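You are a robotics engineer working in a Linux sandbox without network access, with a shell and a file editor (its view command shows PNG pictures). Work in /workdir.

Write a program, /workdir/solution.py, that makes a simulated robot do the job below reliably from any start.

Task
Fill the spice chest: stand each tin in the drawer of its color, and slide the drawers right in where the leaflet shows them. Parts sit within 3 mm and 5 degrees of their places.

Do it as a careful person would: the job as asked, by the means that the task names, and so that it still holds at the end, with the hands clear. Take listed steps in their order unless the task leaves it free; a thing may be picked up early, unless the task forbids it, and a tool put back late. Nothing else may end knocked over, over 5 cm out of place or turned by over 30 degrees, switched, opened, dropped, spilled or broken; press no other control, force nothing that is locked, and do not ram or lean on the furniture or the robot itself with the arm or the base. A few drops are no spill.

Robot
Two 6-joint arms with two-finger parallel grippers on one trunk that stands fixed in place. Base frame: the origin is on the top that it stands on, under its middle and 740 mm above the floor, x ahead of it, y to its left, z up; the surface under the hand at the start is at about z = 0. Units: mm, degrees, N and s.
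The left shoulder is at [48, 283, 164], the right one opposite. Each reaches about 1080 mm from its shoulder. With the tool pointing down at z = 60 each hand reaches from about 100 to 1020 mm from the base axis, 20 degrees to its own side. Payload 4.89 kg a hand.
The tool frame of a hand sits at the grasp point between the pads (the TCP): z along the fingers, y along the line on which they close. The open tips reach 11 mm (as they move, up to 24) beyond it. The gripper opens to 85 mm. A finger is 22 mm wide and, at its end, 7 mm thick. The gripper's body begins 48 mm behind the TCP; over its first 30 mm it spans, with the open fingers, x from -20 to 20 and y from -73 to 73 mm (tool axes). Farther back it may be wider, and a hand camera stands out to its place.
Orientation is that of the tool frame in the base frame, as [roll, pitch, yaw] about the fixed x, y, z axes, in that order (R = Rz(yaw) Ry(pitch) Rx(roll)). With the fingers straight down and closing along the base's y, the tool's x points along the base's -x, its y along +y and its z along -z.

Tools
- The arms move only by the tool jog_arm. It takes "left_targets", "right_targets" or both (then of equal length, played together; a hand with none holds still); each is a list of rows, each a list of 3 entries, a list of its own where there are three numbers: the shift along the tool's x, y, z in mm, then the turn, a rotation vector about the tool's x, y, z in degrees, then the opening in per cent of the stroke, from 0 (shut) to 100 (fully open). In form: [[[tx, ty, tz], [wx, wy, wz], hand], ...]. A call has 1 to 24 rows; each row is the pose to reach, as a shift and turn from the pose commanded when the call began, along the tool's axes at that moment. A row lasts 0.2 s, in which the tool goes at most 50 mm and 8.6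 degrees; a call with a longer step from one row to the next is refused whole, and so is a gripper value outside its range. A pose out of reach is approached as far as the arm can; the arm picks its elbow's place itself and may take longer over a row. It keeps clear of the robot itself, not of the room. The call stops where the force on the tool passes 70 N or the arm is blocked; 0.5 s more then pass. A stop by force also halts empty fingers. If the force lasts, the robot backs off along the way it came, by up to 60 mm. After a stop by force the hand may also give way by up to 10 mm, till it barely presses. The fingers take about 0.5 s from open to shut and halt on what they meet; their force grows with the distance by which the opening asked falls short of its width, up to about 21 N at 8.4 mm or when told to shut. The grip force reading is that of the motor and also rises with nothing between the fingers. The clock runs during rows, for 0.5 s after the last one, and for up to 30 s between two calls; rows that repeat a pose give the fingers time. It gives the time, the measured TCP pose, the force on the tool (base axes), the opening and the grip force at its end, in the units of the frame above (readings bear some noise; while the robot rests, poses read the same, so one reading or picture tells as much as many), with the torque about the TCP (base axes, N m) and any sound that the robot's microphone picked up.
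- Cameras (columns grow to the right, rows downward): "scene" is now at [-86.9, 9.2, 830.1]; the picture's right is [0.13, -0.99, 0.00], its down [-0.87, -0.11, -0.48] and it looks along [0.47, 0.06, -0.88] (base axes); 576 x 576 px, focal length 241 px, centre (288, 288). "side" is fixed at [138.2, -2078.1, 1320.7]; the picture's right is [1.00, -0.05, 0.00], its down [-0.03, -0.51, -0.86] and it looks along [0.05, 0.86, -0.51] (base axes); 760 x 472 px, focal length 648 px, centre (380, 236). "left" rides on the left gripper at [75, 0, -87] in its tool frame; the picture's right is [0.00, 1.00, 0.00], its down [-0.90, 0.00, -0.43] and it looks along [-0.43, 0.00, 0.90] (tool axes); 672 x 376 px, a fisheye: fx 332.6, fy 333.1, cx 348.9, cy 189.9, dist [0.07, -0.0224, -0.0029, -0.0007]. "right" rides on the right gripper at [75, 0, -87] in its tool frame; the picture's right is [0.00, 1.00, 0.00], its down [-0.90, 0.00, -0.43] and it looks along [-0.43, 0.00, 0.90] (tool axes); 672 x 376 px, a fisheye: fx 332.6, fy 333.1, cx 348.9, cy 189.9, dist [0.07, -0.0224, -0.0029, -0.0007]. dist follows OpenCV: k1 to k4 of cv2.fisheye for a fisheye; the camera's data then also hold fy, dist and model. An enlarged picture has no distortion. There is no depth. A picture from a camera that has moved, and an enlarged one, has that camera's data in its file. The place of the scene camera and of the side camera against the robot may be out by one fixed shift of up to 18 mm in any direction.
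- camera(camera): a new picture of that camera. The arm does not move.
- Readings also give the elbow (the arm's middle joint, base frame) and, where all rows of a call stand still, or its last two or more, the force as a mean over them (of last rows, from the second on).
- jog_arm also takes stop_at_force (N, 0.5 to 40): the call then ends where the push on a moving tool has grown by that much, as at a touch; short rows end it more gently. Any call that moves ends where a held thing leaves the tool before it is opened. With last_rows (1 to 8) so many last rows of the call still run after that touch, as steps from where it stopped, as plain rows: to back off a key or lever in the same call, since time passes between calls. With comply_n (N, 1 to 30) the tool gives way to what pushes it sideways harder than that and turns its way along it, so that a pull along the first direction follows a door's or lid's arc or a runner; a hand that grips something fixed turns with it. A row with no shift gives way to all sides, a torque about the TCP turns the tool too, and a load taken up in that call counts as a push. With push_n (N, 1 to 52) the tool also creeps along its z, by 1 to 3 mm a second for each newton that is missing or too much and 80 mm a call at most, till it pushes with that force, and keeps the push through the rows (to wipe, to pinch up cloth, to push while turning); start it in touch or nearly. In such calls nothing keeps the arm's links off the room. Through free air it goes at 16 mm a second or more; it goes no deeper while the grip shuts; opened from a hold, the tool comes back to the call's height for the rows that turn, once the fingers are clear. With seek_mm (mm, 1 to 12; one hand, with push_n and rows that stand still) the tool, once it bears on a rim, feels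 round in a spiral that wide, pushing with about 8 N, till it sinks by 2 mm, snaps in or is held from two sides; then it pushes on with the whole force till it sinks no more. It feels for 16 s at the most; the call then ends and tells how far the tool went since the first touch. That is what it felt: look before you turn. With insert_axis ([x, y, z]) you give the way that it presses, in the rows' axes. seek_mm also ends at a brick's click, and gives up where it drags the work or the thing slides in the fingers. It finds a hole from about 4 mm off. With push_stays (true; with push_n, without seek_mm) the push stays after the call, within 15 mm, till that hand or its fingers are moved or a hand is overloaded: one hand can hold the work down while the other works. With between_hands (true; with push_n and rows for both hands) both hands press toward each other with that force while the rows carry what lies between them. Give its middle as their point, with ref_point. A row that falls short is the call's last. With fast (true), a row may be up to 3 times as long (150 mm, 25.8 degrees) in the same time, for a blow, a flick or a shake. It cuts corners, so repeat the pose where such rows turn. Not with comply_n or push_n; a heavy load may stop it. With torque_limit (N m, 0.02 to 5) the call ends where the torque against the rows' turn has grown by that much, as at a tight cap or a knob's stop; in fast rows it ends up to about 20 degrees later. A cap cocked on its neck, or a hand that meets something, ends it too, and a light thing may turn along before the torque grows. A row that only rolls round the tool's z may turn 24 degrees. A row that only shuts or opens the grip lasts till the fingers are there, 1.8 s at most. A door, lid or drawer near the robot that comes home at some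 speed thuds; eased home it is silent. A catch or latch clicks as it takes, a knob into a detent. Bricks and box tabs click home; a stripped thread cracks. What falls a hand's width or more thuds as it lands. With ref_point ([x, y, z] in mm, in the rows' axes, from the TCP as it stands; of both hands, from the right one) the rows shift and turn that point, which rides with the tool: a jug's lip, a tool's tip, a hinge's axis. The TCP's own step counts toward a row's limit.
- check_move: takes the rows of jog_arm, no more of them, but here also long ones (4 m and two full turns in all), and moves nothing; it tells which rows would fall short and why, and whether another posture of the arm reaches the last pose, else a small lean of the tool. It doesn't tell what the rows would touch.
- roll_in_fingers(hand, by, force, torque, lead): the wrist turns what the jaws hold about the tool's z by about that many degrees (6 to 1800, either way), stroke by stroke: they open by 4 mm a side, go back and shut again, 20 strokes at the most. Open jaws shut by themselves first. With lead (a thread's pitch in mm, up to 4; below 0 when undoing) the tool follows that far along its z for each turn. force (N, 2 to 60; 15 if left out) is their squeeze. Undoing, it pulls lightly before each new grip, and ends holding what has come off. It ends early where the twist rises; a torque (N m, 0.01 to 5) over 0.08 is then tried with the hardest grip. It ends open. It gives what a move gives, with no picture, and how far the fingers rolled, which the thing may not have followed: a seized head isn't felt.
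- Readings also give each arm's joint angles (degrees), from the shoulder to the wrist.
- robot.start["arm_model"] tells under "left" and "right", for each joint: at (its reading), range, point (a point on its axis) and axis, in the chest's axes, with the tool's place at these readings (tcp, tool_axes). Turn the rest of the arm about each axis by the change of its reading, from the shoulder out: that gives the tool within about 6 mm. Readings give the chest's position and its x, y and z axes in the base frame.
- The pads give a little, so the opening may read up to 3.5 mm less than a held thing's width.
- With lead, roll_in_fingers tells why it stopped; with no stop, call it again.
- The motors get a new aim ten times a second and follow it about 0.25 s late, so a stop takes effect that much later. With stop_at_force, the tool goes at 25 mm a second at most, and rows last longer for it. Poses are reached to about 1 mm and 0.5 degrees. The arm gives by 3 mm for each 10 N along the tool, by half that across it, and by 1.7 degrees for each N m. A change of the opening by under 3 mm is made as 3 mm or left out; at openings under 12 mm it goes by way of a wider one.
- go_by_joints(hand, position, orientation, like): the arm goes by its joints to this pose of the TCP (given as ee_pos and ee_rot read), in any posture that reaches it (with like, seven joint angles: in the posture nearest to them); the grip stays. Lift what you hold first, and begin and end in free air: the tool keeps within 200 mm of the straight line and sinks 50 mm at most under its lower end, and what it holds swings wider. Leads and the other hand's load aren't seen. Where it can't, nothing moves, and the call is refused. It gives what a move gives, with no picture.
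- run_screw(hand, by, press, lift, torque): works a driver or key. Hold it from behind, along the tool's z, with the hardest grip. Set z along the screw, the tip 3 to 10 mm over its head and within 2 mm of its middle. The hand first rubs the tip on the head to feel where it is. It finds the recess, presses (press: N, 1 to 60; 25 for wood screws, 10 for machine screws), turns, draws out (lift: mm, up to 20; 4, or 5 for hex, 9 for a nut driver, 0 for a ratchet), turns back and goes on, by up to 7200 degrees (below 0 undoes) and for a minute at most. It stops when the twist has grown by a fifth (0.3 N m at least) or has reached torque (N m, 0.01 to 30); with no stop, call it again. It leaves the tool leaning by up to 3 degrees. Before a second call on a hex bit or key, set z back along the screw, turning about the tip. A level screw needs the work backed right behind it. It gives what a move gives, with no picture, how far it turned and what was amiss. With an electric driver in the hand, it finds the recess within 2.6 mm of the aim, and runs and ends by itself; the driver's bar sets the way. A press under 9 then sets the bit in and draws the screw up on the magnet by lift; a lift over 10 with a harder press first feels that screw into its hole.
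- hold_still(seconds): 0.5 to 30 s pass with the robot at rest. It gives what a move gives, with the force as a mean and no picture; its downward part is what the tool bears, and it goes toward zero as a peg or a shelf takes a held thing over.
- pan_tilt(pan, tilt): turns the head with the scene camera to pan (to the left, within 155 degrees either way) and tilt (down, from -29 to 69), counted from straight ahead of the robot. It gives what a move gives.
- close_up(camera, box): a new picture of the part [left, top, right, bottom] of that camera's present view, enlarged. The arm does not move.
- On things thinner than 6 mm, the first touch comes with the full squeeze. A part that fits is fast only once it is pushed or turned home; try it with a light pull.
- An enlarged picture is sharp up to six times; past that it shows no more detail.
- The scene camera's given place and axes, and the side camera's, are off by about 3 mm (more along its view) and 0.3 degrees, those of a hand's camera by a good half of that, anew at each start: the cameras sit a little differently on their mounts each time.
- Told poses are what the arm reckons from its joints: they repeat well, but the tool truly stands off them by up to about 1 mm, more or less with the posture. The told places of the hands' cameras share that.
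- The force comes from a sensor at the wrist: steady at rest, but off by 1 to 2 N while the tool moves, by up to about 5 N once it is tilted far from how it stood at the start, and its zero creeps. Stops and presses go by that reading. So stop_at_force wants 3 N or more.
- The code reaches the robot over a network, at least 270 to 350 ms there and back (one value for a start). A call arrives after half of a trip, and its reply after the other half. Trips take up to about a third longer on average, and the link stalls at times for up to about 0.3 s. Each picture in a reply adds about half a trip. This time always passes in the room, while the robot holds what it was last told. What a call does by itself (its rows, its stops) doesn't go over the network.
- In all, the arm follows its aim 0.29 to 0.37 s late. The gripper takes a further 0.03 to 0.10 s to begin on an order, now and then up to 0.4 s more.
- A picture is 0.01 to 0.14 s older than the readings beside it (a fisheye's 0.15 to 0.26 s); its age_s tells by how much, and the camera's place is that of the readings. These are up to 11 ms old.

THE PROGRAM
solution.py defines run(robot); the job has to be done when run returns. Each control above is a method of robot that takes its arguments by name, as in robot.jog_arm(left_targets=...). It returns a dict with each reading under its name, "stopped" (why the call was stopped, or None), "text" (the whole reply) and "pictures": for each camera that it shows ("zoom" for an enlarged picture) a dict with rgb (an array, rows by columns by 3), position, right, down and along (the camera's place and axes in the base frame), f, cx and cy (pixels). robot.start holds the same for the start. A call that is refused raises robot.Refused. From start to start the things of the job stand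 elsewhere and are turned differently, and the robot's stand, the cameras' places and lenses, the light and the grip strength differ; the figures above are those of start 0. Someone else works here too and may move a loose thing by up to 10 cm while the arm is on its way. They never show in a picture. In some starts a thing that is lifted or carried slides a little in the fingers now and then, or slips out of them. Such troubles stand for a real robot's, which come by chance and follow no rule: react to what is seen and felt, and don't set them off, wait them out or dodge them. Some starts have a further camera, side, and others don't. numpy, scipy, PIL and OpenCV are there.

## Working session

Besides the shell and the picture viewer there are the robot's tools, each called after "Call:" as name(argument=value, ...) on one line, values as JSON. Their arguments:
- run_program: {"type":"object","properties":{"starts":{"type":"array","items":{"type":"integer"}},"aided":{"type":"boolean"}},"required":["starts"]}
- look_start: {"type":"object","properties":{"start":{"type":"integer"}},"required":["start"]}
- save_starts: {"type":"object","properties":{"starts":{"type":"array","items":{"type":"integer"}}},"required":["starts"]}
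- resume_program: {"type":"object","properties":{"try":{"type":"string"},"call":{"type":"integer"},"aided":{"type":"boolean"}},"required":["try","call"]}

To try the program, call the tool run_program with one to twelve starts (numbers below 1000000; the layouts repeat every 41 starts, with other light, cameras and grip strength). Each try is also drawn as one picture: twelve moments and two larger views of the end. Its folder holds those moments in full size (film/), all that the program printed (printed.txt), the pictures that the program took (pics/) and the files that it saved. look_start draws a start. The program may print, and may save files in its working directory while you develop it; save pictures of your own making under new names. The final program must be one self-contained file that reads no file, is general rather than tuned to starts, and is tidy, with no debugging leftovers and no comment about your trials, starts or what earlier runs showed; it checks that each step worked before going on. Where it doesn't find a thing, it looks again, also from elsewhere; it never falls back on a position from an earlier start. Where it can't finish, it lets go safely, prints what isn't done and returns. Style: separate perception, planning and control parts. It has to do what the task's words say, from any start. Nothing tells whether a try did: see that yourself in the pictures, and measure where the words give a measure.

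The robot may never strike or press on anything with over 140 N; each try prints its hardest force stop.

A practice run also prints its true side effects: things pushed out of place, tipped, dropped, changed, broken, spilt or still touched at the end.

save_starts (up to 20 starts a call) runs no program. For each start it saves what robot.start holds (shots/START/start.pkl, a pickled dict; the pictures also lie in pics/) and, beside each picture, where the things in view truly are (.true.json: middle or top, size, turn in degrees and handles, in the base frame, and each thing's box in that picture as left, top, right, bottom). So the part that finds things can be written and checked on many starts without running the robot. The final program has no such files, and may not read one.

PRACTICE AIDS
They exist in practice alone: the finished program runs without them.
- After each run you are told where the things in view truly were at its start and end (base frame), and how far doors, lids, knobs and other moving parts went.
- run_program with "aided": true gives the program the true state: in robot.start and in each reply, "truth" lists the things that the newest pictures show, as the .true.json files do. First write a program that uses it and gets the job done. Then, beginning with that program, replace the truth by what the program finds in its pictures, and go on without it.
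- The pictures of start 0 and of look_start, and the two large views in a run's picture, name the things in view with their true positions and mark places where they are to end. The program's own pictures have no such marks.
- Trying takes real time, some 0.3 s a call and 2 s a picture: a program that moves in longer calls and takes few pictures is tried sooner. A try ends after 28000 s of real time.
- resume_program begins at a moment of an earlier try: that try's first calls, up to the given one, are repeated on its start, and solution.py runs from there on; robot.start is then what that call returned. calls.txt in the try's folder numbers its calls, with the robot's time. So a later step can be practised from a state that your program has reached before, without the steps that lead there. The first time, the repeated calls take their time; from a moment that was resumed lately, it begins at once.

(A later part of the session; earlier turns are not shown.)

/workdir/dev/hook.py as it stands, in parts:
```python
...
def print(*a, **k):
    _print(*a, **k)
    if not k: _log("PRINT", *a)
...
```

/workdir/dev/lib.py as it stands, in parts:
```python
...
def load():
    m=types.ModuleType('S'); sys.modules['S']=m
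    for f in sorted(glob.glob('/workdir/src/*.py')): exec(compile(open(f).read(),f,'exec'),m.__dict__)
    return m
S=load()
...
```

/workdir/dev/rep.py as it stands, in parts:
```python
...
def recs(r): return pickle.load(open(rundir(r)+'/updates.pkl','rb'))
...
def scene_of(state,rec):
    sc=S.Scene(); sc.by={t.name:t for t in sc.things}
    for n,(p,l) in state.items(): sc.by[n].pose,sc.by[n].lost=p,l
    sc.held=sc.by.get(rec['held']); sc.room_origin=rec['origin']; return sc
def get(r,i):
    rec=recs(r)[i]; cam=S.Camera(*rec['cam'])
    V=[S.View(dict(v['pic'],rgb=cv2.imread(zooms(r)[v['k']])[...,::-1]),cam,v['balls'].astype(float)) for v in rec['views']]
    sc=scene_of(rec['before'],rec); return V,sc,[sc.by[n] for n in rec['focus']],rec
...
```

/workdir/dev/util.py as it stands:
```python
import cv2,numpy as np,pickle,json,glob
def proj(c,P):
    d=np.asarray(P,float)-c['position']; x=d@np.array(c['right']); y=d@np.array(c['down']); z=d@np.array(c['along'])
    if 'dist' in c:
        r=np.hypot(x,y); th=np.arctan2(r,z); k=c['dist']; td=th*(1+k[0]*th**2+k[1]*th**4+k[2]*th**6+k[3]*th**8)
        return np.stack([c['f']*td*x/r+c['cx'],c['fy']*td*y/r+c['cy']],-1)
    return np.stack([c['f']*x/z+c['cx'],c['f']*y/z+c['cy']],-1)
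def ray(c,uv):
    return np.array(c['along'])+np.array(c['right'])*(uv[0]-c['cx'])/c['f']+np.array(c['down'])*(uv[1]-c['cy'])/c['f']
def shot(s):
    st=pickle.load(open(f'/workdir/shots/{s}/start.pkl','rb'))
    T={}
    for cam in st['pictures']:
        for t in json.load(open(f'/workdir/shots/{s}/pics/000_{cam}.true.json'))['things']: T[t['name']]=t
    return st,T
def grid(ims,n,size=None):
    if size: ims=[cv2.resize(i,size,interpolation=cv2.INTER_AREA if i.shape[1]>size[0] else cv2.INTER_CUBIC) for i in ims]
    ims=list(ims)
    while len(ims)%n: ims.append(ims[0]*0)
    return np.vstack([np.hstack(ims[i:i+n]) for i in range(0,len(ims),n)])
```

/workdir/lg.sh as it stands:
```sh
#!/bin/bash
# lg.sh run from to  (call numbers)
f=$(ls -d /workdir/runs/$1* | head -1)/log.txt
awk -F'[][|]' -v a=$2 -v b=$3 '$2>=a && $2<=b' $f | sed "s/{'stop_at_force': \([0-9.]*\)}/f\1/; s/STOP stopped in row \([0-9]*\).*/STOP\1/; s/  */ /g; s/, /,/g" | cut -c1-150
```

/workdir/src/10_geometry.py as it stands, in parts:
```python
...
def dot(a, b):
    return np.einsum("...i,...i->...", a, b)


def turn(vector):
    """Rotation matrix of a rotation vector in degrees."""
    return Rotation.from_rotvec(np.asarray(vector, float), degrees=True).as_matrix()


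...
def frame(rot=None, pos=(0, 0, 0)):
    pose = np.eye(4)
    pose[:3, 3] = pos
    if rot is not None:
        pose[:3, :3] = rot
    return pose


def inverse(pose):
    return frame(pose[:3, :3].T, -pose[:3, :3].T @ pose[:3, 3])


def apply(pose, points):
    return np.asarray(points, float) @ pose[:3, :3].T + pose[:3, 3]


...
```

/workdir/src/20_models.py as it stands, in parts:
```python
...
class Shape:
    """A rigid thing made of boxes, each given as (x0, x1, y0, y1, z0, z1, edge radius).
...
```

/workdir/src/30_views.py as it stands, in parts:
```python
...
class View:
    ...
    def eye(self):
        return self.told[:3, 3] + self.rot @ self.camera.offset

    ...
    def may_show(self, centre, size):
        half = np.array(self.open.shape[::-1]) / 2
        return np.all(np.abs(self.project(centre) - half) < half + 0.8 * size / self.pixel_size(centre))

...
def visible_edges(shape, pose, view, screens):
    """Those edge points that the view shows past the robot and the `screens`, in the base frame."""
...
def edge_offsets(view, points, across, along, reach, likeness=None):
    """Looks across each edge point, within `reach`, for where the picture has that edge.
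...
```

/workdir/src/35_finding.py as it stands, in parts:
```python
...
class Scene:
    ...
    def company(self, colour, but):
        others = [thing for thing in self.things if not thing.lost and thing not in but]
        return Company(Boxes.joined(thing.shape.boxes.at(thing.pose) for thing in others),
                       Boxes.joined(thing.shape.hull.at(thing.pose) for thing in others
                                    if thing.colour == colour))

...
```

```bash
cd /workdir && grep -n "MOVE green\|MOVE cream\|MOVE push" runs/011_start19/log.txt | cut -c1-100; cat dev/rep.py
```

```text
694:[469|859] MOVE green drawer right -> [231.0, 80.0, 14.0] w49.8 c0 lean 0
715:[485|888] MOVE green tin right -> green drawer w38.0 c1 lean 0
739:[502|924] MOVE green drawer right -> chest w49.8 c0 lean 0
764:[520|960] MOVE green drawer right -> chest w49.8 c0.0 lean 0
780:[531|977] MOVE push green drawer right
791:[539|996] MOVE cream drawer right -> [111.0, 160.0, 0.0] w49.8 c0 lean 0
813:[556|1028] MOVE cream tin right -> cream drawer w38.0 c1 lean 0
837:[573|1067] MOVE cream drawer right -> chest w49.8 c0 lean 0
864:[593|1114] MOVE cream drawer right -> chest w49.8 c0.0 lean 0
880:[604|1132] MOVE push cream drawer right
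892:[613|1155] MOVE push cream drawer right
903:[621|1173] MOVE push cream drawer right
914:[629|1193] MOVE push cream drawer right
925:[637|1211] MOVE push cream drawer right
936:[645|1229] MOVE push cream drawer right
947:[653|1248] MOVE push cream drawer right
958:[661|1266] MOVE push cream drawer right
969:[669|1284] MOVE push cream drawer right
980:[677|1301] MOVE push cream drawer right
991:[685|1319] MOVE push cream drawer right
1002:[693|1337] MOVE push cream drawer right
"replay of recorded scene updates"
import sys; sys.path.insert(0,'/workdir/dev')
from lib import *
import functools,time
@functools.cache
def rundir(r): return sorted(glob.glob(f'/workdir/runs/{r}*'))[0] if r[0]!='/' else r
@functools.cache
def recs(r): return pickle.load(open(rundir(r)+'/updates.pkl','rb'))
@functools.cache
def zooms(r): return sorted(glob.glob(rundir(r)+'/pics/*_zoom.png'),key=lambda p:int(p.split('/')[-1].split('_')[0]))
def scene_of(state,rec):
    sc=S.Scene(); sc.by={t.name:t for t in sc.things}
    for n,(p,l) in state.items(): sc.by[n].pose,sc.by[n].lost=p,l
    sc.held=sc.by.get(rec['held']); sc.room_origin=rec['origin']; return sc
def get(r,i):
    rec=recs(r)[i]; cam=S.Camera(*rec['cam'])
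    V=[S.View(dict(v['pic'],rgb=cv2.imread(zooms(r)[v['k']])[...,::-1]),cam,v['balls'].astype(float)) for v in rec['views']]
    sc=scene_of(rec['before'],rec); return V,sc,[sc.by[n] for n in rec['focus']],rec
def overlay(view,sc,things=None,k=1):
    im=canvas(view,k)
    for t in things or sc.things[1:]:
        if t.pose is not None and not t.lost and view.may_show(t.middle,t.shape.size): draw(im,view,t.shape,t.pose,sc.company(t.colour,[t]).screens,k=k)
    return im
def crop(view,im,pt,mm,size=440):
    k=im.shape[1]/view.open.shape[1]; c=(view.project(pt)+.5)*k; r=int(mm/view.pixel_size(pt)*k)
    return cv2.resize(cv2.getRectSubPix(im,(2*r,2*r),tuple(map(float,c))),(size,size),interpolation=cv2.INTER_AREA)
def err(t,rec):
    x=rec['truth'].get(t.name)
    if not x or t.pose is None: return None
    return np.array([*(t.middle-x['centre']),(S.heading(t.pose)-x['yaw'])%180-90,S.tilt(t.pose)-x['tilt']])
if __name__=='__main__':
    r=sys.argv[1]; ims=[]
    for a in sys.argv[2:]:
        V,sc,f,rec=get(r,int(a.rstrip('brn')))
        if a[-1]=='r': sc.update(V,f)
        elif a[-1]!='b': sc=scene_of(rec['after'],rec)
        for v in V:
            im=canvas(v) if a[-1]=='n' else overlay(v,sc); cv2.putText(im,a,(5,20),0,.6,(255,255,255)); ims.append(cv2.copyMakeBorder(im,0,672-im.shape[0],0,672-im.shape[1],0))
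    cv2.imwrite('/tmp/o.png',grid(ims,2 if len(ims)<5 else 3,None if len(ims)<5 else (500,500)))
```

```bash
cd /workdir && ./lg.sh 011 502 539;  ./lg.sh 011 573 622; python3 dev/rep.py 011 7 9 10 10n
```

```text
[502|924] LOOK #121 1.3s held=None
[502|924] green drawer q0.94 [253.0,80.0,43.0] d [0.2,-0.0,0.0] 0.2 err [0.3,-1.4,-0.5] yaw 0.0 tilt 0.0/0
[502|924] green tin q0.83 [261.0,79.0,40.0] d [-1.1,-0.7,-0.6] 0.4 err [-0.1,-0.4,0.0] yaw 0.0 tilt 0.0/0
[502|924] MOVE green drawer right -> chest w49.8 c0 lean 0
[503|927] jog r 2 [260.7,79.3,134.7] err [0.0,0.0,0.0] 0.0 op 84.7 F [0.0,1.5,0.5] 
[504|929] jog r 6 [387.5,131.1,217.5] err [-0.5,-0.4,0.7] 0.5 op 85.1 F [-0.7,1.3,0.6] 
[505|929] LOOK #122 0.2s held=None
[505|929] chest q0.69 [411.0,100.0,107.0] d [-0.1,0.4,-0.0] 0.3 err [1.7,-0.1,0.0] yaw 0.0 tilt 0.0/0
[506|931] jog r 2 [387.5,131.0,217.4] err [0.0,-0.1,-0.1] 0.4 op 68.0 F [0.0,0.9,1.5] 
[507|934] jog r 6 [254.5,80.2,107.7] err [-0.4,0.6,-0.6] 0.2 op 68.0 F [0.0,0.9,1.3] 
[508|934] LOOK #123 0.1s held=None
[508|934] green drawer q0.93 [254.0,80.0,43.0] d [0.2,0.0,0.0] 0.0 err [0.5,-1.4,-0.5] yaw 0.0 tilt 0.0/0
[508|934] green tin q0.92 [262.0,79.0,40.0] d [0.7,0.3,0.0] 0.0 err [0.6,-0.1,0.0] yaw 0.0 tilt 0.0/0
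[509|936] jog r 2 [255.6,79.9,98.5] err [0.5,0.3,0.2] 0.3 op 68.0 F [-0.7,1.5,2.0] 
[510|940] jog r 17 [254.9,79.9,38.9] err [-0.2,0.3,0.6] 0.3 op 68.0 F [-0.1,1.0,1.1] f6 
[511|942] jog r 2 [255.0,80.0,39.1] err [0.1,0.1,0.2] 0.3 op 49.9 F [0.5,1.6,1.2] 
[512|944] jog r 6 [254.3,78.7,113.9] err [-0.8,-0.9,-0.4] 0.2 op 49.9 F [0.0,0.7,0.1] 
[513|947] jog r 7 [362.6,131.8,195.6] err [0.7,0.1,-0.5] 0.2 op 49.9 F [-0.6,1.5,0.3] 
[514|947] LOOK #124 0.2s held=green drawer
[514|947] green drawer q0.96 [361.0,132.0,200.0] d [-0.4,-0.0,-0.3] 0.1 err [-0.4,-0.4,-0.3] yaw 0.0 tilt 0.3/0
[515|949] jog r 3 [362.6,131.2,163.9] err [0.2,-0.6,0.4] 0.5 op 49.9 F [0.3,0.9,1.0] 
[516|952] jog r 9 [362.3,132.3,129.8] err [-0.1,0.5,1.3] 0.3 op 49.9 F [-0.1,0.5,1.6] f6 STOP9
[517|952] LOOK #125 0.1s held=green drawer
[517|952] green drawer q0.98 [360.0,132.0,134.0] d [-0.1,-0.0,-0.2] 0.2 err [-0.2,-0.9,-0.4] yaw 0.0 tilt 0.2/0
[518|954] jog r 1 [362.3,132.4,129.7] err [-0.1,0.6,1.0] 0.2 op 49.9 F [-0.5,0.0,3.8] 
[519|956] jog r 13 [380.9,131.8,129.7] err [-7.3,0.0,1.0] 0.2 op 49.9 F [0.8,0.5,4.2] f5 STOP11
[520|960] jog r 10 [361.6,131.8,161.9] err [-0.8,0.0,-1.6] 0.4 op 49.9 F [-0.3,0.9,0.3] 
[520|960] PRINT green: the green drawer did not go in
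[520|960] MOVE green drawer right -> chest w49.8 c0.0 lean 0
[521|961] jog r 3 [362.1,131.4,196.2] err [-0.3,-0.4,-0.3] 0.3 op 49.9 F [-0.3,1.2,-0.7] 
[522|961] LOOK #126 0.2s held=green drawer
[522|961] green drawer q0.97 [360.0,131.0,200.0] d [0.1,-0.0,-0.0] 0.1 err [0.2,-0.8,0.1] yaw 0.0 tilt 0.2/0
[523|963] jog r 3 [362.4,131.8,164.4] err [0.0,0.0,0.7] 0.2 op 49.9 F [-0.6,1.1,0.3] 
[524|966] jog r 9 [362.6,132.0,130.0] err [0.2,0.2,1.3] 0.2 op 49.9 F [0.3,1.0,1.9] f6 STOP9
[525|966] LOOK #127 0.1s held=green drawer
[525|966] green drawer q0.99 [360.0,132.0,134.0] d [-0.0,0.0,-0.0] 0.1 err [-0.8,-0.4,-0.4] yaw 0.0 tilt 0.2/0
[526|968] jog r 1 [362.4,131.5,129.9] err [0.0,-0.3,1.2] 0.2 op 49.9 F [-0.5,1.6,4.9] 
[527|972] jog r 13 [387.6,132.4,129.7] err [-0.6,0.6,1.0] 0.1 op 49.9 F [-2.3,0.9,6.2] f5 
[528|973] jog r 3 [387.9,132.3,129.7] err [-0.3,0.5,3.2] 0.1 op 49.9 F [0.7,1.3,2.0] f5 STOP3
[529|975] jog r 2 [387.9,132.3,129.7] err [0.0,0.0,0.0] 0.0 op 60.1 F [0.0,0.7,1.0] 
[530|977] jog r 5 [387.6,131.7,199.8] err [-0.4,-0.4,0.1] 0.0 op 60.1 F [-0.3,0.8,0.4] 
[531|977] LOOK #128 0.2s held=None
[531|977] green drawer q0.90 [386.0,131.0,133.0] d [-0.2,-0.8,-0.0] 0.0 err [-0.3,-0.5,-0.5] yaw 0.1 tilt 0.1/0
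[531|977] green tin q0.83 [394.0,130.0,131.0] d [-0.2,-1.6,-0.0] 0.0 err [-0.3,-1.0,-0.0] yaw 0.1 tilt 0.1/0
[531|977] MOVE push green drawer right
[532|979] jog r 2 [387.6,131.8,199.5] err [0.0,0.1,-0.3] 0.0 op 0.0 F [-0.1,0.7,0.4] 
[533|981] jog r 3 [325.0,131.3,207.0] err [0.7,-0.1,0.6] 0.3 op 0.0 F [-0.2,0.5,1.5] 
[534|985] jog r 16 [324.3,131.8,136.2] err [0.0,0.4,-0.2] 0.2 op 0.0 F [-0.2,0.9,1.5] f6 
[535|991] jog r 24 [375.2,131.1,136.3] err [-4.0,0.1,-0.1] 0.2 op 0.0 F [-1.9,1.0,0.9] f5 STOP24
[536|993] jog r 7 [365.4,131.2,206.5] err [0.2,0.1,0.2] 0.3 op 0.0 F [0.2,1.0,0.8] 
[537|995] jog r 2 [365.4,131.2,206.3] err [0.0,0.0,-0.2] 0.0 op 85.1 F [0.1,1.0,0.9] 
[538|996] jog r 2 [387.2,131.1,217.0] err [-0.4,0.0,0.2] 0.1 op 85.1 F [-0.2,1.3,0.9] 
[539|996] LOOK #129 0.2s held=None
[539|996] chest q0.67 [411.0,100.0,107.0] d [0.3,0.8,-0.0] 0.0 err [1.9,0.0,0.0] yaw 0.1 tilt 0.0/0
[539|996] green drawer q0.85 [433.0,130.0,130.0] d [2.4,-1.1,0.0] 0.2 err [2.0,-1.0,-3.7] yaw -0.1 tilt 0.0/0
[539|996] MOVE cream drawer right -> [111.0,160.0,0.0] w49.8 c0 lean 0
[573|1067] LOOK #137 0.6s held=None
[573|1067] cream drawer q0.75 [133.0,160.0,29.0] d [-0.4,-0.6,0.0] 0.1 err [0.4,0.4,-0.5] yaw 0.2 tilt 0.0/0
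[573|1067] cream tin q0.77 [144.0,162.0,26.0] d [0.4,0.4,-1.0] 0.2 err [0.0,0.9,0.0] yaw 0.2 tilt 0.0/0
[573|1067] MOVE cream drawer right -> chest w49.8 c0 lean 0
[574|1069] jog r 2 [145.6,161.0,122.3] err [0.0,0.0,-0.2] 0.5 op 84.7 F [0.1,0.6,0.9] 
[575|1075] jog r 24 [377.7,72.3,211.5] err [0.7,-0.1,-1.0] 0.5 op 85.1 F [0.0,1.0,1.5] 
[576|1076] jog r 2 [388.3,69.0,216.7] err [0.3,0.8,-0.1] 0.5 op 85.1 F [-0.4,1.5,1.1] 
[577|1076] LOOK #138 4.1s held=None
[577|1076] chest q0.76 [411.0,99.0,107.0] d [-0.1,-1.0,0.0] 0.2 err [1.8,-1.0,0.0] yaw 0.3 tilt 0.0/0
[578|1082] jog r 2 [388.2,69.1,216.5] err [-0.1,0.1,-0.2] 0.5 op 68.0 F [-0.5,1.0,1.0] 
[579|1085] jog r 9 [134.8,159.2,94.4] err [-0.2,-1.2,0.1] 0.2 op 68.0 F [0.4,0.8,1.5] 
[580|1085] LOOK #139 0.4s held=None
[580|1085] cream drawer q0.82 [133.0,159.0,29.0] d [-0.2,-1.5,0.0] 0.4 err [0.2,-1.1,-0.5] yaw -0.2 tilt 0.0/0
[580|1085] cream tin q0.75 [144.0,160.0,26.0] d [-0.3,-1.5,0.0] 0.4 err [-0.2,-0.7,0.0] yaw -0.2 tilt 0.0/0
[581|1088] jog r 2 [135.0,159.2,84.0] err [0.2,0.3,-0.3] 0.2 op 68.0 F [0.8,1.2,0.7] 
[582|1092] jog r 17 [135.0,158.8,24.1] err [0.2,-0.1,-0.2] 0.3 op 68.0 F [0.4,0.4,1.8] f6 
[583|1094] jog r 2 [135.0,158.8,24.4] err [0.0,0.0,0.3] 0.1 op 49.9 F [0.2,0.3,2.1] 
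[584|1096] jog r 6 [134.3,158.4,100.0] err [-0.5,-0.5,-0.3] 0.3 op 49.9 F [-0.4,0.7,0.2] 
[585|1100] jog r 11 [361.5,67.3,197.1] err [-0.7,0.3,1.0] 0.3 op 49.9 F [-0.6,0.5,-0.5] 
[586|1100] LOOK #140 0.3s held=cream drawer
[586|1100] cream drawer q0.88 [360.0,67.0,201.0] d [-0.5,-0.2,-0.1] 0.0 err [-0.4,-0.4,0.1] yaw -0.7 tilt 0.3/1
[587|1102] jog r 3 [363.1,67.3,163.0] err [0.5,0.1,-0.4] 0.3 op 49.9 F [0.1,1.2,0.7] 
[588|1104] jog r 9 [363.2,67.4,129.4] err [0.6,0.2,1.0] 0.3 op 49.9 F [0.6,0.7,4.0] f6 
[589|1104] LOOK #141 0.1s held=cream drawer
[589|1104] cream drawer q0.91 [361.0,67.0,134.0] d [-0.0,-0.0,-0.0] 0.0 err [-0.3,-0.1,0.6] yaw -0.6 tilt 0.2/0
[590|1106] jog r 1 [362.4,66.7,129.7] err [-0.3,-0.5,1.3] 0.2 op 49.9 F [-1.2,0.3,6.6] 
[591|1110] jog r 10 [381.4,67.9,129.6] err [-1.1,0.6,1.2] 0.3 op 49.9 F [0.3,1.0,2.1] f5 STOP10
[592|1111] jog r 3 [381.6,67.9,129.6] err [-0.9,0.6,3.4] 0.3 op 49.9 F [0.3,1.2,1.9] f5 STOP3
[593|1114] jog r 10 [361.5,67.0,162.9] err [-1.1,-0.2,-0.5] 0.3 op 49.9 F [0.3,1.4,-0.7] 
[593|1114] PRINT cream: the cream drawer did not go in
[593|1114] MOVE cream drawer right -> chest w49.8 c0.0 lean 0
[594|1116] jog r 3 [362.8,67.6,196.6] err [0.1,0.4,0.4] 0.4 op 49.9 F [-0.2,0.2,0.3] 
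[595|1116] LOOK #142 1.2s held=cream drawer
[595|1116] cream drawer q0.89 [361.0,67.0,201.0] d [0.0,0.0,-0.1] 0.0 err [-0.4,-0.8,-0.3] yaw -0.3 tilt 0.2/0
[596|1119] jog r 3 [362.7,66.9,163.2] err [0.0,-0.3,-0.3] 0.5 op 49.9 F [-0.6,0.8,0.5] 
[597|1122] jog r 9 [363.1,67.3,129.5] err [0.4,0.1,1.0] 0.3 op 49.9 F [-0.5,0.3,4.0] f6 
[598|1122] LOOK #143 0.1s held=cream drawer
[598|1122] cream drawer q0.91 [361.0,67.0,134.0] d [-0.0,-0.0,0.0] 0.0 err [-0.1,-0.3,0.7] yaw 0.2 tilt 0.2/0
[599|1124] jog r 1 [363.2,67.3,129.4] err [0.5,0.1,1.0] 0.1 op 49.9 F [-1.3,0.6,6.7] 
[600|1126] jog r 10 [380.7,68.0,129.6] err [-1.8,0.7,1.2] 0.2 op 49.9 F [-2.7,0.5,9.0] f5 
[601|1128] jog r 4 [381.5,67.9,129.4] err [-1.0,0.6,3.2] 0.3 op 49.9 F [0.4,0.6,2.4] f5 STOP4
[602|1130] jog r 2 [381.1,67.9,128.5] err [-0.4,0.0,-0.9] 0.0 op 60.1 F [-0.4,0.9,1.2] 
[603|1132] jog r 5 [381.0,67.6,199.2] err [-0.3,-0.4,0.7] 0.0 op 60.1 F [0.0,1.2,1.1] 
[604|1132] LOOK #144 2.1s held=None
[604|1132] cream drawer q0.89 [379.0,67.0,133.0] d [-0.4,-0.4,0.0] 0.1 err [0.0,-0.7,-0.5] yaw -0.6 tilt 0.2/0
[604|1132] cream tin q0.75 [389.0,68.0,131.0] d [-1.1,-0.8,0.0] 0.1 err [-1.1,-0.6,-0.1] yaw 0.4 tilt 0.2/0
[604|1132] MOVE push cream drawer right
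[605|1136] jog r 2 [381.1,67.7,199.0] err [0.1,0.1,-0.2] 0.0 op 0.0 F [-0.2,1.6,0.9] 
[606|1138] jog r 4 [317.5,65.7,206.6] err [-0.0,-1.1,0.2] 0.5 op 0.0 F [0.3,1.6,0.8] 
[607|1142] jog r 16 [317.9,66.3,136.1] err [0.4,-0.5,-0.3] 0.3 op 0.0 F [0.3,0.1,1.4] f6 
[608|1148] jog r 24 [374.9,67.6,136.8] err [-0.4,0.6,0.4] 0.4 op 0.0 F [0.1,1.3,0.9] f5 
[609|1149] jog r 3 [375.3,67.5,136.8] err [-5.2,0.4,0.4] 0.3 op 0.0 F [-0.6,1.0,1.0] f5 STOP3
[610|1151] jog r 7 [365.0,66.8,206.6] err [-0.3,-0.7,-0.2] 0.1 op 0.0 F [-0.1,0.6,1.0] 
[611|1153] jog r 2 [365.0,66.8,206.4] err [0.0,0.0,-0.2] 0.1 op 85.1 F [-0.1,0.6,0.7] 
[612|1155] jog r 2 [388.4,67.2,216.9] err [0.4,0.1,0.1] 0.3 op 85.1 F [0.3,0.6,0.5] 
[613|1155] LOOK #145 2.8s held=None
[613|1155] chest q0.74 [411.0,99.0,107.0] d [0.2,-0.3,0.0] 0.1 err [2.0,-1.3,0.0] yaw 0.4 tilt 0.0/0
[613|1155] cream drawer q0.80 [432.0,66.0,130.0] d [1.3,-0.8,0.0] 0.3 err [1.0,-0.5,-3.7] yaw -0.0 tilt 0.0/0
[613|1155] MOVE push cream drawer right
[614|1160] jog r 2 [388.1,67.1,216.6] err [-0.3,-0.1,-0.3] 0.2 op 0.0 F [-0.5,0.7,1.1] 
[615|1161] jog r 2 [371.4,66.5,206.3] err [0.8,0.1,-0.1] 0.3 op 0.0 F [0.1,1.1,1.5] 
[616|1165] jog r 16 [370.3,66.4,136.8] err [-0.3,0.0,0.4] 0.3 op 0.0 F [-0.4,0.8,0.8] f6 
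[617|1167] jog r 6 [375.2,66.3,136.1] err [-5.5,-0.4,-0.3] 0.4 op 0.0 F [-1.3,0.0,1.9] f5 STOP6
[618|1170] jog r 7 [365.3,66.8,206.1] err [0.1,0.6,-0.0] 0.1 op 0.0 F [-0.1,0.4,0.5] 
[619|1172] jog r 2 [365.2,66.8,206.1] err [-0.1,0.0,0.0] 0.0 op 85.1 F [0.0,0.4,0.6] 
[620|1173] jog r 2 [388.3,66.5,217.2] err [0.1,-0.2,0.4] 0.5 op 85.1 F [-1.0,1.4,0.7] 
[621|1173] LOOK #146 4.5s held=None
[621|1173] chest q0.74 [411.0,99.0,107.0] d [0.4,0.0,0.0] 0.0 err [2.4,-1.3,0.0] yaw 0.4 tilt 0.0/0
[621|1173] cream drawer q0.80 [432.0,67.0,130.0] d [1.8,-0.3,0.0] 0.1 err [1.4,-0.3,-3.7] yaw 0.3 tilt 0.0/0
[621|1173] MOVE push cream drawer right
[622|1180] jog r 2 [388.9,66.4,216.9] err [0.6,-0.1,-0.3] 0.0 op 0.0 F [-0.3,0.8,1.1] 
```

View /tmp/o.png

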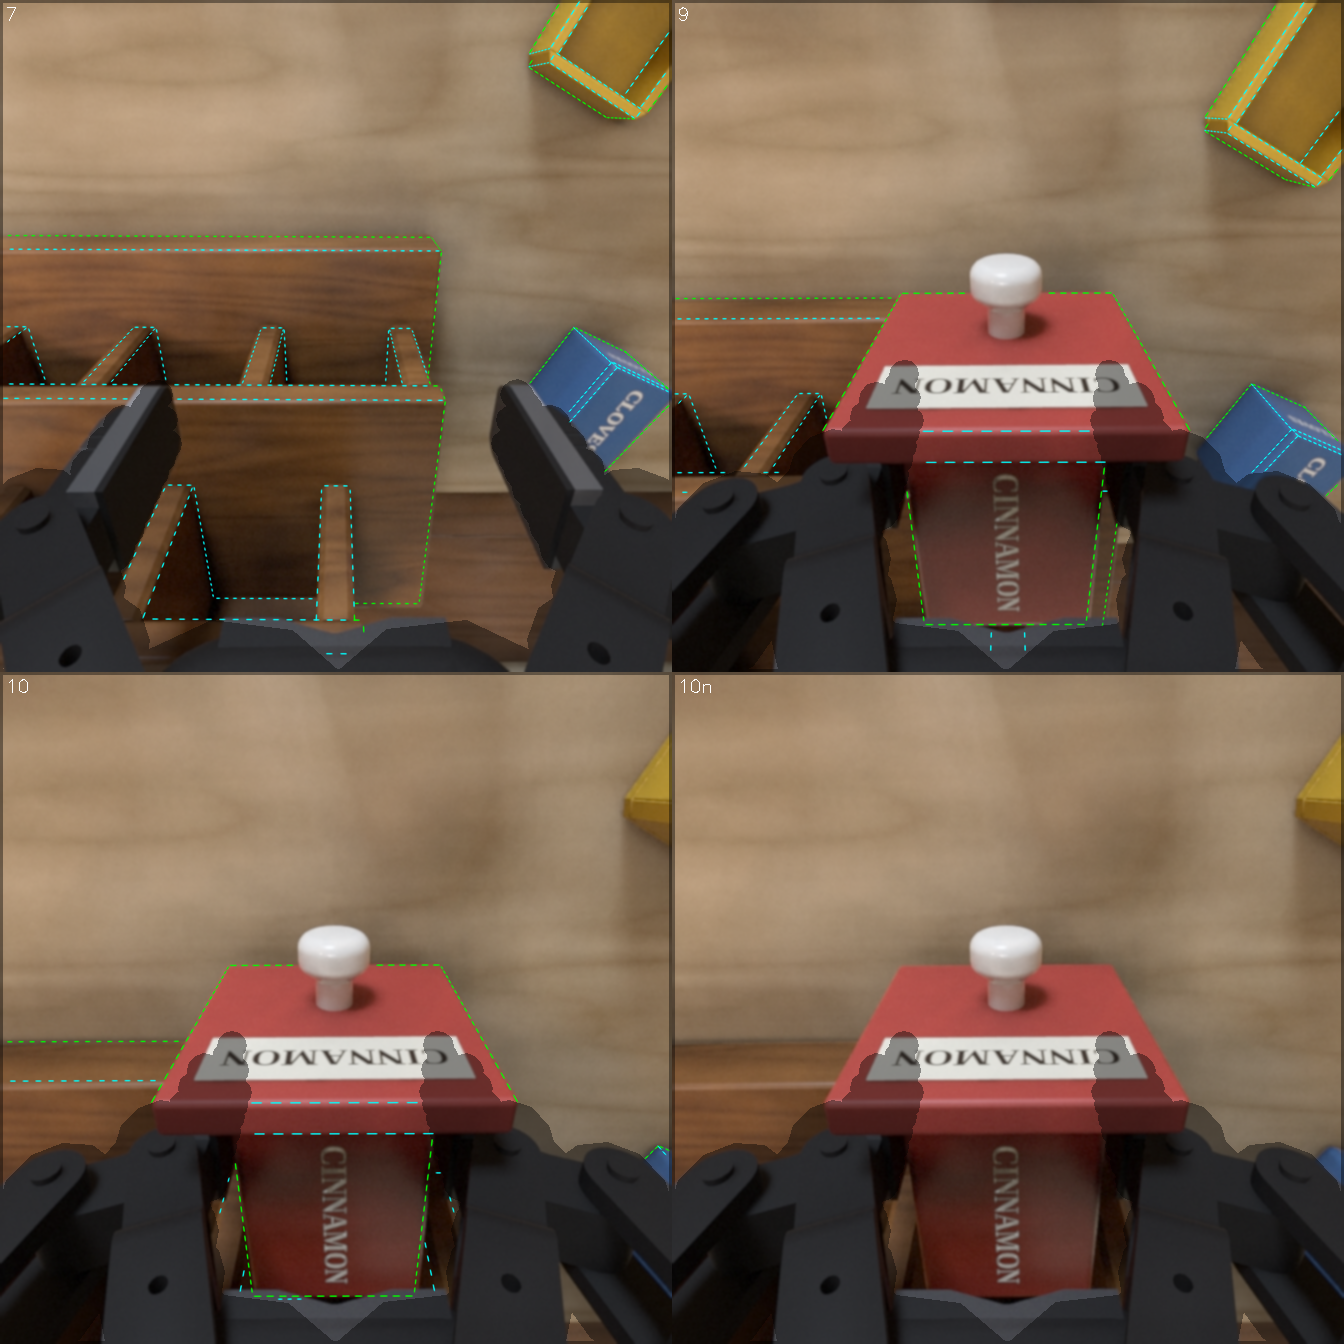

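```bash
cd /workdir && cat dev/dims_edges.py | head -80; cat dev/lib.py; ls dev; cat runs/011_start19/printed.txt | tail -40 | cut -c1-200; python3 - <<'E'
import json,glob
f=sorted(glob.glob('/workdir/shots/19/pics/*scene.true.json'))[0]
for x in json.load(open(f))['things'] if isinstance(json.load(open(f)),dict) else json.load(open(f)): print(x)
E
```

```text
import sys; sys.path.insert(0,'/workdir/dev')
from lib import *
V=pickle.load(open('runs/006_start13/views.pkl','rb'))
views=[S.View(v,handballs(v['tool'],v['width'])) for v in V]
base=[(v.eye.copy(),v.rot.copy()) for v in views]
def chest(g):
    def tier(front,floor,top,bays):
        posts=[(front,g['wb'],y-g['post'],y+g['post'],floor,top,1.0) for y in (np.arange(bays+1)-bays/2)*g['pitch']]
        return posts+[(front+72,g['wb'],-bays/2*g['pitch']+g['post'],bays/2*g['pitch']-g['post'],floor,top,0)]
    return S.Shape([(0,g['pb'],-g['pw'],g['pw'],0,g['pz'],1.0),(g['sf'],g['wb'],-g['sw'],g['sw'],g['z1'],g['z2'],1.0),(g['rf'],g['wb'],-g['rw'],g['rw'],g['z3'],g['z4'],1.0)]+tier(g['f1'],g['pz'],g['z1'],3)+tier(g['f2'],g['z2'],g['z3'],2),
        trim=[(146,156,-70,70,g['z4'],165),(146,156,-40,40,165,186)],spacing=3.07)
def drawer(g):
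    return S.Shape([(-g['pt'],0,-g['pw'],g['pw'],0,g['ph'],1.0),(0,g['il'],g['iw'],g['ow'],0,g['h'],.4),(0,g['il'],-g['ow'],-g['iw'],0,g['h'],.4),(g['il'],g['ol'],-g['bw'],g['bw'],0,g['h'],.4),(0,g['il'],-g['iw'],g['iw'],0,g['fl'],0)],
       [(-23,-14,-7,7,15,29),(-14,-g['pt'],-4,4,18,26),(g['il'],g['il']+2,-g['ow']+.5,g['ow']-.5,0,g['h'])],spacing=1.53)
def tin(g):
    return S.Shape([(-g['bl'],g['bl'],-g['bw'],g['bw'],0,g['z'],2.0),(-g['l'],g['l'],-g['w'],g['w'],g['z'],g['h'],1.5)],spacing=1.53)
T=[[chest,dict(pb=156,pw=112,pz=25,f1=39,f2=79,sf=38,rf=78,z1=80,z2=89,z3=143.5,z4=152.5,pitch=64,post=4.5,sw=104,rw=72,wb=156),[331,100,0],range(10,15)],
   [drawer,dict(pt=6.7,pw=28.5,ph=57,il=62,ol=66,iw=21,ow=25,bw=22.3,h=22,fl=4),[224,-90.2,0],range(1,6)],
   [tin,dict(bl=26.4,bw=18.4,z=38,l=27,w=19,h=44),[389,-80,0],range(6,10)]]
truth={t['name']:t for t in V[6]['truth']}; print(truth['allspice tin']); T[2][2][2]=truth['allspice tin']['yaw']+90
print([t for t in V[1]['truth'] if t['name'].startswith('red sp')])
rng=np.random.default_rng(0)
for t in T:
    for m in t[1]: t[1][m]+=rng.normal()*.02
cam=np.array([2.1,-.1,2.85,.49,-.22,.22]); per=np.zeros((15,6))
def setcam():
    for i,(v,(e,R)) in enumerate(zip(views,base)):
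        c=cam+per[i]; v.eye=e+R@c[:3]; v.rot=R@S.turn(c[3:])
def pose(p): return S.frame(S.turn(p[2]*S.Z),(p[0],p[1],14))
for reach in (1.2,1.2,1,1,.8,.8,.8,.8):
    setcam(); n=96+sum(len(t[1])+3 for t in T); A=[];b=[];w=[]; k=96
    for f,g,p,ids in T:
        sh=f(g); d=[(f({**g,m:g[m]+1e-7}).spine-sh.spine)/1e-7 for m in g]; Pz=pose(p)
        for i in ids:
            v=views[i]; pt,ac,al,ol,ix=S.visible_edges(sh,Pz,v,NONE); off,cl=S.edge_offsets(v,pt,ac,al,reach)
            J=np.zeros((len(pt),n))
            for j,dd in enumerate(d): J[:,k+j]=S.dot(dd[ix]@Pz[:3,:3].T,ac)
            J[:,k+len(g):k+len(g)+2]=ac[:,:2]; J[:,k+len(g)+2]=np.cross(pt-Pz[:3,3],ac)[:,2]*np.pi/180
            c=np.hstack([-ac@v.rot,-np.cross(pt-v.eye,ac)@v.rot*np.pi/180]); J[:,:6]=c; J[:,6+6*i:12+6*i]=c
            A.append(J);b.append(off);w.append(cl)
        k+=len(g)+3
    A=np.vstack(A);b=np.concatenate(b);w0=np.concatenate(w)/.7**2
    pr=np.zeros(n)+1e-2; cur=np.zeros(n); pr[:6]=1/np.array([3,3,4,.3,.3,.3])**2; cur[:6]=cam; pr[6:96]=np.tile(1/np.array([.2,.2,.2,.03,.03,.03])**2,15); cur[6:96]=per.ravel()
    k=96
    for f,g,p,ids in T:
        for j,m in enumerate(g):
            fix={(chest,'pb'):156,(chest,'pw'):112,(drawer,'pw'):28.5,(drawer,'ph'):57,(tin,'l'):27,(tin,'w'):19,(tin,'h'):44}.get((f,m))
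            if fix: pr[k+j]=1/.05**2; cur[k+j]=g[m]-fix
        k+=len(g)+3
    x=np.zeros(n)
    for s in (1,.5,.3,.3):
        w=w0/(1+((b-A@x)/(s*reach))**2); x=np.linalg.solve((A.T*w)@A+np.diag(pr),A.T@(w*b)-pr*cur)
    cam+=x[:6]; per+=x[6:96].reshape(15,6); k=96
    for f,g,p,ids in T:
        for j,m in enumerate(g): g[m]+=x[k+j]
        for j in range(3): p[j]+=x[k+len(g)+j]
        k+=len(g)+3
    print(reach,cam,np.sqrt((w*(b-A@x)**2).sum()/w.sum()).round(2))
for f,g,p,ids in T: print({m:round(float(x),1) for m,x in g.items()},np.array(p))
print(per[1:])
setcam(); ims=[]
for f,g,p,ids in T:
    for i in ids: im=canvas(views[i]); draw(im,views[i],f(g),pose(p)); ims.append(im)
cv2.imwrite('/tmp/a.png',grid([ims[i] for i in (0,1,2,7,9,11)],3,(620,620)))
import sys,types,glob
sys.path.insert(0,'/workdir/dev')
from util import *
np.set_printoptions(precision=2,suppress=True,linewidth=160)
def load():
    m=types.ModuleType('S'); sys.modules['S']=m
    for f in sorted(glob.glob('/workdir/src/*.py')): exec(compile(open(f).read(),f,'exec'),m.__dict__)
    return m
S=load()
NONE=S.Boxes.spanning([])
def draw(im,view,shape,pose,screens=NONE,col=(0,255,0),k=1):
    p,a,t,o=S.visible_edges(shape,pose,view,screens)
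    for u,v,ol in zip(view.project(p-.8*t),view.project(p+.8*t),o):
        cv2.line(im,tuple((((u+.5)*k-.5)*16).astype(int)),tuple((((v+.5)*k-.5)*16).astype(int)),col if ol else (255,255,0),1,cv2.LINE_AA,4)
def canvas(view,k=1,g=.7):
    im=(255*(np.clip(view.light-10,0,255)[...,::-1]/255.)**g*(.6+.4*view.open[...,None])).astype(np.uint8)
    return cv2.resize(im,None,fx=k,fy=k,interpolation=cv2.INTER_CUBIC) if k!=1 else np.ascontiguousarray(im)
def handballs(T,op):
    h=S.hand_balls(min(op,85)).copy(); h[:,:3]=S.apply(T,h[:,:3]); return h
COL={'cinnamon':'red','ginger':'yellow','cloves':'blue','nutmeg':'green','allspice':'cream'}
SURV=(0,3,7,12,18,20,30,31,34,35,37,40)
def truth_things(T):
    "-> {(kind,colour):(shape,pose,tilt)}; tilted ones only roughly"
    o={}
    for n,t in T.items():
        w=n.split()
        if w[-1]=='tin' and w[0] in COL: k,sh=('tin',COL[w[0]]),S.TIN
        elif w[-1]=='drawer': k,sh=('drawer',w[0]),S.DRAWER
        elif n=='spice chest': k,sh=('chest','wood'),S.CHEST
        elif 'pastry' in n: k,sh=('board','board'),S.BOARD
        else: continue
        R=S.turn((t['yaw']+90)*S.Z); o[k]=(sh,S.frame(R,np.array(t['centre'])-R@sh.middle),t['tilt'])
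    if ('chest','wood') in o: o['board','board']=(S.BOARD,S.frame(pos=o['chest','wood'][1][:3,3]+(18,0,-14)),0)
    return o
def survey(s,run='008'):
    V=pickle.load(open(f'/workdir/runs/{run}_start{s}/views.pkl','rb')); out=[]; st=shot(s%41)[0]
    d=S.Driver(types.SimpleNamespace(start=st))
    cams={h:S.Camera(S.inverse(d.pose(h))@S.told_pose(st['pictures'][h])) for h in S.ARMS}
    for v in V:
        w=S.View(v,cams[v['hand']],np.concatenate([S.MAST]+[S.ARMS[h].balls(v['poses'][h],85) for h in S.ARMS])); w.hand=v['hand']; w.raw=v; out.append(w)
    for h in S.ARMS:
        W=[w for w in out if w.hand==h]; cams[h].offset=S.find_eye_offset(W); cams[h].board_tone=S.find_board_tone(W)
    return out,truth_things(shot(s%41)[1])
collect.py
d1.py
d2.py
d3.py
d4.py
d5.py
dims.py
dims2.py
dims_edges.py
ex1.py
ex2.py
explore_base.py
fake.py
hook.py
kin.py
kin0.py
lib.py
pads.py
rep.py
sim.py
stat1.py
top.py
trep.py
tsurvey.py
util.py
why.py
red: the red drawer met something on its way down
red: the red drawer met something on its way down
red: the red drawer met something on its way down
red: the red drawer met something on its way down
red: the red drawer met something on its way down
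red: the red drawer met something on its way down
red: the red drawer met something on its way down
the red drawer met something on its way down
yellow: the fingers met something on their way down to the yellow drawer
yellow: the fingers met something on their way down to the yellow drawer
yellow: the fingers met something on their way down to the yellow drawer
yellow: the fingers met something on their way down to the yellow drawer
yellow: the fingers met something on their way down to the yellow drawer
yellow: the fingers met something on their way down to the yellow drawer
yellow: the fingers met something on their way down to the yellow drawer
yellow: the fingers met something on their way down to the yellow drawer
yellow: the fingers met something on their way down to the yellow drawer
yellow: the fingers met something on their way down to the yellow drawer
yellow: the fingers met something on their way down to the yellow drawer
yellow: the fingers met something on their way down to the yellow drawer
yellow: the fingers met something on their way down to the yellow drawer
yellow: the fingers met something on their way down to the yellow drawer
yellow: the fingers met something on their way down to the yellow drawer
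blue: the blue drawer did not go in
blue: the blue drawer did not go in
blue: the blue drawer did not go in
blue: the blue drawer did not go in
blue: the blue drawer did not go in
blue: the blue drawer did not go in
blue: the blue drawer did not go in
blue: the blue drawer did not go in
blue: the blue drawer did not go in
blue: the blue drawer did not go in
blue: the blue drawer did not go in
blue: the blue drawer did not go in
blue: the blue drawer did not go in
blue: the blue drawer did not go in
blue: the blue drawer did not go in
blue: the blue drawer did not go in
Not done: red, yellow, blue.
{'name': 'red spice drawer', 'centre': [225.0, -93.0, 43.0], 'size': [57.0, 89.0, 57.0], 'yaw': -15.0, 'tilt': 0, 'foot_top_z': [14.0, 71.0], 'box': [232, 186, 263, 234]}
{'name': 'cinnamon tin', 'centre': [344.0, 412.0, 36.0], 'size': [38.0, 54.0, 44.0], 'yaw': -4.0, 'tilt': 0, 'foot_top_z': [14.0, 58.0], 'box': [235, 467, 263, 503]}
{'name': 'yellow spice drawer', 'centre': [229.0, 288.0, 43.0], 'size': [57.0, 89.0, 57.0], 'yaw': -117.0, 'tilt': 0, 'foot_top_z': [14.0, 71.0], 'box': [268, 382, 320, 421]}
{'name': 'ginger tin', 'centre': [369.0, -160.0, 36.0], 'size': [38.0, 54.0, 44.0], 'yaw': -90.0, 'tilt': 0, 'foot_top_z': [14.0, 58.0], 'box': [150, 178, 184, 210]}
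{'name': 'blue spice drawer', 'centre': [261.0, -206.0, 43.0], 'size': [57.0, 89.0, 57.0], 'yaw': -87.0, 'tilt': 0, 'foot_top_z': [14.0, 71.0], 'box': [192, 136, 239, 182]}
{'name': 'cloves tin', 'centre': [416.0, 300.0, 36.0], 'size': [38.0, 54.0, 44.0], 'yaw': -115.0, 'tilt': 0, 'foot_top_z': [14.0, 58.0], 'box': [176, 418, 213, 447]}
{'name': 'green spice drawer', 'centre': [153.0, 86.0, 35.0], 'size': [57.0, 89.0, 57.0], 'yaw': -103.0, 'tilt': 15, 'foot_top_z': [-4.0, 74.0], 'box': [280, 268, 330, 305]}
{'name': 'nutmeg tin', 'centre': [246.0, 409.0, 36.0], 'size': [38.0, 54.0, 44.0], 'yaw': -66.0, 'tilt': 0, 'foot_top_z': [14.0, 58.0], 'box': [285, 450, 322, 488]}
{'name': 'cream spice drawer', 'centre': [158.0, 172.0, 36.0], 'size': [57.0, 89.0, 57.0], 'yaw': -79.0, 'tilt': 17, 'foot_top_z': [-5.0, 76.0], 'box': [287, 306, 341, 354]}
{'name': 'allspice tin', 'centre': [400.0, -81.0, 36.0], 'size': [38.0, 54.0, 44.0], 'yaw': -157.0, 'tilt': 0, 'foot_top_z': [14.0, 58.0], 'box': [142, 216, 177, 254]}
{'name': 'spice chest leaflet', 'centre': [650.0, -174.0, 133.0], 'size': [420.0, 193.0, 265.0], 'yaw': -90.0, 'tilt': 0, 'foot_top_z': [0.0, 265.0]}
{'name': 'spice chest', 'centre': [409.0, 100.0, 107.0], 'size': [224.0, 156.0, 186.0], 'yaw': -90.0, 'tilt': 0, 'foot_top_z': [14.0, 200.0], 'box': [111, 258, 231, 396]}
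{'name': 'birch pastry board', 'centre': [349.0, 100.0, 7.0], 'size': [760.0, 320.0, 14.0], 'yaw': -90.0, 'tilt': 0, 'foot_top_z': [0.0, 14.0], 'box': [88, 125, 335, 540]}
```

```bash
cd /workdir && cat > dev/dims3.py <<'E'
import sys; sys.path.insert(0,'/workdir/dev')
from rep import *
R=recs('011'); views=[]
for i,r in enumerate(R):
    c=r['truth'].get('chest')
    if c and c['centre']==[409,100,107] and abs(c['yaw']+90)<.5 and (r['held'] is None) and ('chest' in r['focus'] or i==0 or (r['focus'] and False)):
        V,sc,f,rec=get('011',i); sc=scene_of(rec['after'],rec)
        for v in V:
            if v.may_show(sc.chest.middle,60): v.screens=sc.company('wood',[sc.chest]).screens; v.i=i; views.append(v)
views=views[:14]
print([(v.i,v.eye.round()) for v in views])
def chest(g):
    def tier(front,floor,top,bays):
        posts=[(front,156,y-g['post'],y+g['post'],floor,top,1.0) for y in (np.arange(bays+1)-bays/2)*g['pitch']]
        return posts+[(front+72,156,-bays/2*g['pitch']+g['post'],bays/2*g['pitch']-g['post'],floor,top,0)]
    return S.Shape([(g['p0'],156,-g['pw'],g['pw'],0,g['pz'],1.0),(g['sf'],156,-g['sw'],g['sw'],g['z1'],g['z2'],1.0),(g['rf'],156,-g['rw'],g['rw'],g['z3'],g['z4'],1.0)]+tier(g['f1'],g['pz'],g['z1'],3)+tier(g['f2'],g['z2'],g['z3'],2),
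        trim=[(146,156,-70,70,g['z4'],165),(146,156,-40,40,165,186)],spacing=3.07)
for start in (dict(p0=0,pw=112,pz=24,f1=40,f2=80,sf=37.6,rf=78,z1=77.8,z2=87.8,z3=141.6,z4=151.3,pitch=63.7,post=5.8,sw=104,rw=72),
  dict(p0=0,pw=112,pz=27.5,f1=38.6,f2=78.6,sf=37,rf=77,z1=81.5,z2=91.5,z3=145.5,z4=155.5,pitch=63.7,post=5.8,sw=104,rw=72)):
  g={m:v+np.random.normal()*.02 for m,v in start.items()}; base=[(v.told.copy()) for v in views]; cam=np.array([*views[0].camera.offset,0,0,0]); c0=cam.copy(); P=S.frame(pos=(331,100,14))
  for reach in (2.2,1.6,1.2,1.2,1,1,.8,.8):
    views[0].camera.offset=cam[:3]; A=[];b=[];w=[]; sh=chest(g); shs=[chest({**g,m:g[m]+1e-4}) for m in g]
    for v in views:
        v.camera.offset=cam[:3]; v.rot=v.told[:3,:3]@S.turn(cam[3:])
        pt,ac,al,ol=S.visible_edges(sh,P,v,v.screens); off,cl=S.edge_offsets(v,pt,ac,al,reach)
        ix=np.linalg.norm(S.apply(S.inverse(P),pt)[:,None]-sh.spine[None],axis=2).argmin(1)
        J=np.column_stack([-ac@v.rot,-np.cross(pt-v.eye,ac)@v.rot*np.pi/180]+[S.dot((s.spine-sh.spine)[ix]/1e-4,ac) if s.spine.shape==sh.spine.shape else 0*off for s in shs])
        A.append(J);b.append(off);w.append(cl/(0.3+.003*np.linalg.norm(pt-v.eye,axis=1))**2)
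    A=np.vstack(A);b=np.concatenate(b);w0=np.concatenate(w); n=A.shape[1]
    pr=np.zeros(n)+1e-2; cur=np.zeros(n); pr[:6]=1/np.array([.1,.1,.2,.1,.1,.1])**2; cur[:6]=cam-c0
    x=np.zeros(n)
    for s in (1,.5,.3,.3):
        w=w0/(1+((b-A@x)/(s*reach))**2); x=np.linalg.solve((A.T*w)@A+np.diag(pr),A.T@(w*b)-pr*cur)
    cam=cam+x[:6]
    for j,m in enumerate(g): g[m]+=x[6+j]
  print(cam,c0,np.sqrt((w*(b-A@x)**2).sum()/w.sum()).round(2),w.sum().round(),{m:round(float(x),1) for m,x in g.items()})
  for v in views: v.camera.offset=c0[:3]
E
python3 dev/dims3.py; python3 dev/rep.py 011 122n 129n 138n 7n
```

```text
[(0, array([ 140., -180.,  439.])), (0, array([141., -20., 439.])), (0, array([140., 140., 439.])), (0, array([141., 329., 440.])), (7, array([273., 164., 239.])), (42, array([273., 101., 241.])), (79, array([272.,  36., 239.])), (122, array([312., 131., 304.])), (129, array([312., 131., 304.])), (138, array([313.,  69., 304.])), (145, array([314.,  67., 304.])), (146, array([314.,  67., 305.])), (147, array([313.,  67., 304.])), (148, array([313.,  66., 304.]))]
[-0.17 -0.15  0.04  0.08  0.13  0.19] [-0.3  -0.17  0.12  0.    0.    0.  ] 0.21 4161.0 {'p0': 1.2, 'pw': 111.6, 'pz': 28.1, 'f1': 39.7, 'f2': 80.0, 'sf': 38.8, 'rf': 78.2, 'z1': 78.4, 'z2': 90.9, 'z3': 142.9, 'z4': 152.3, 'pitch': 63.5, 'post': 5.8, 'sw': 103.5, 'rw': 72.1}
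[-0.18 -0.14  0.02  0.11  0.13  0.19] [-0.3  -0.17  0.12  0.    0.    0.  ] 0.22 4089.0 {'p0': 1.1, 'pw': 111.6, 'pz': 28.1, 'f1': 39.6, 'f2': 79.8, 'sf': 38.7, 'rf': 79.2, 'z1': 78.4, 'z2': 90.9, 'z3': 142.3, 'z4': 153.1, 'pitch': 63.5, 'post': 5.8, 'sw': 103.5, 'rw': 72.1}
```

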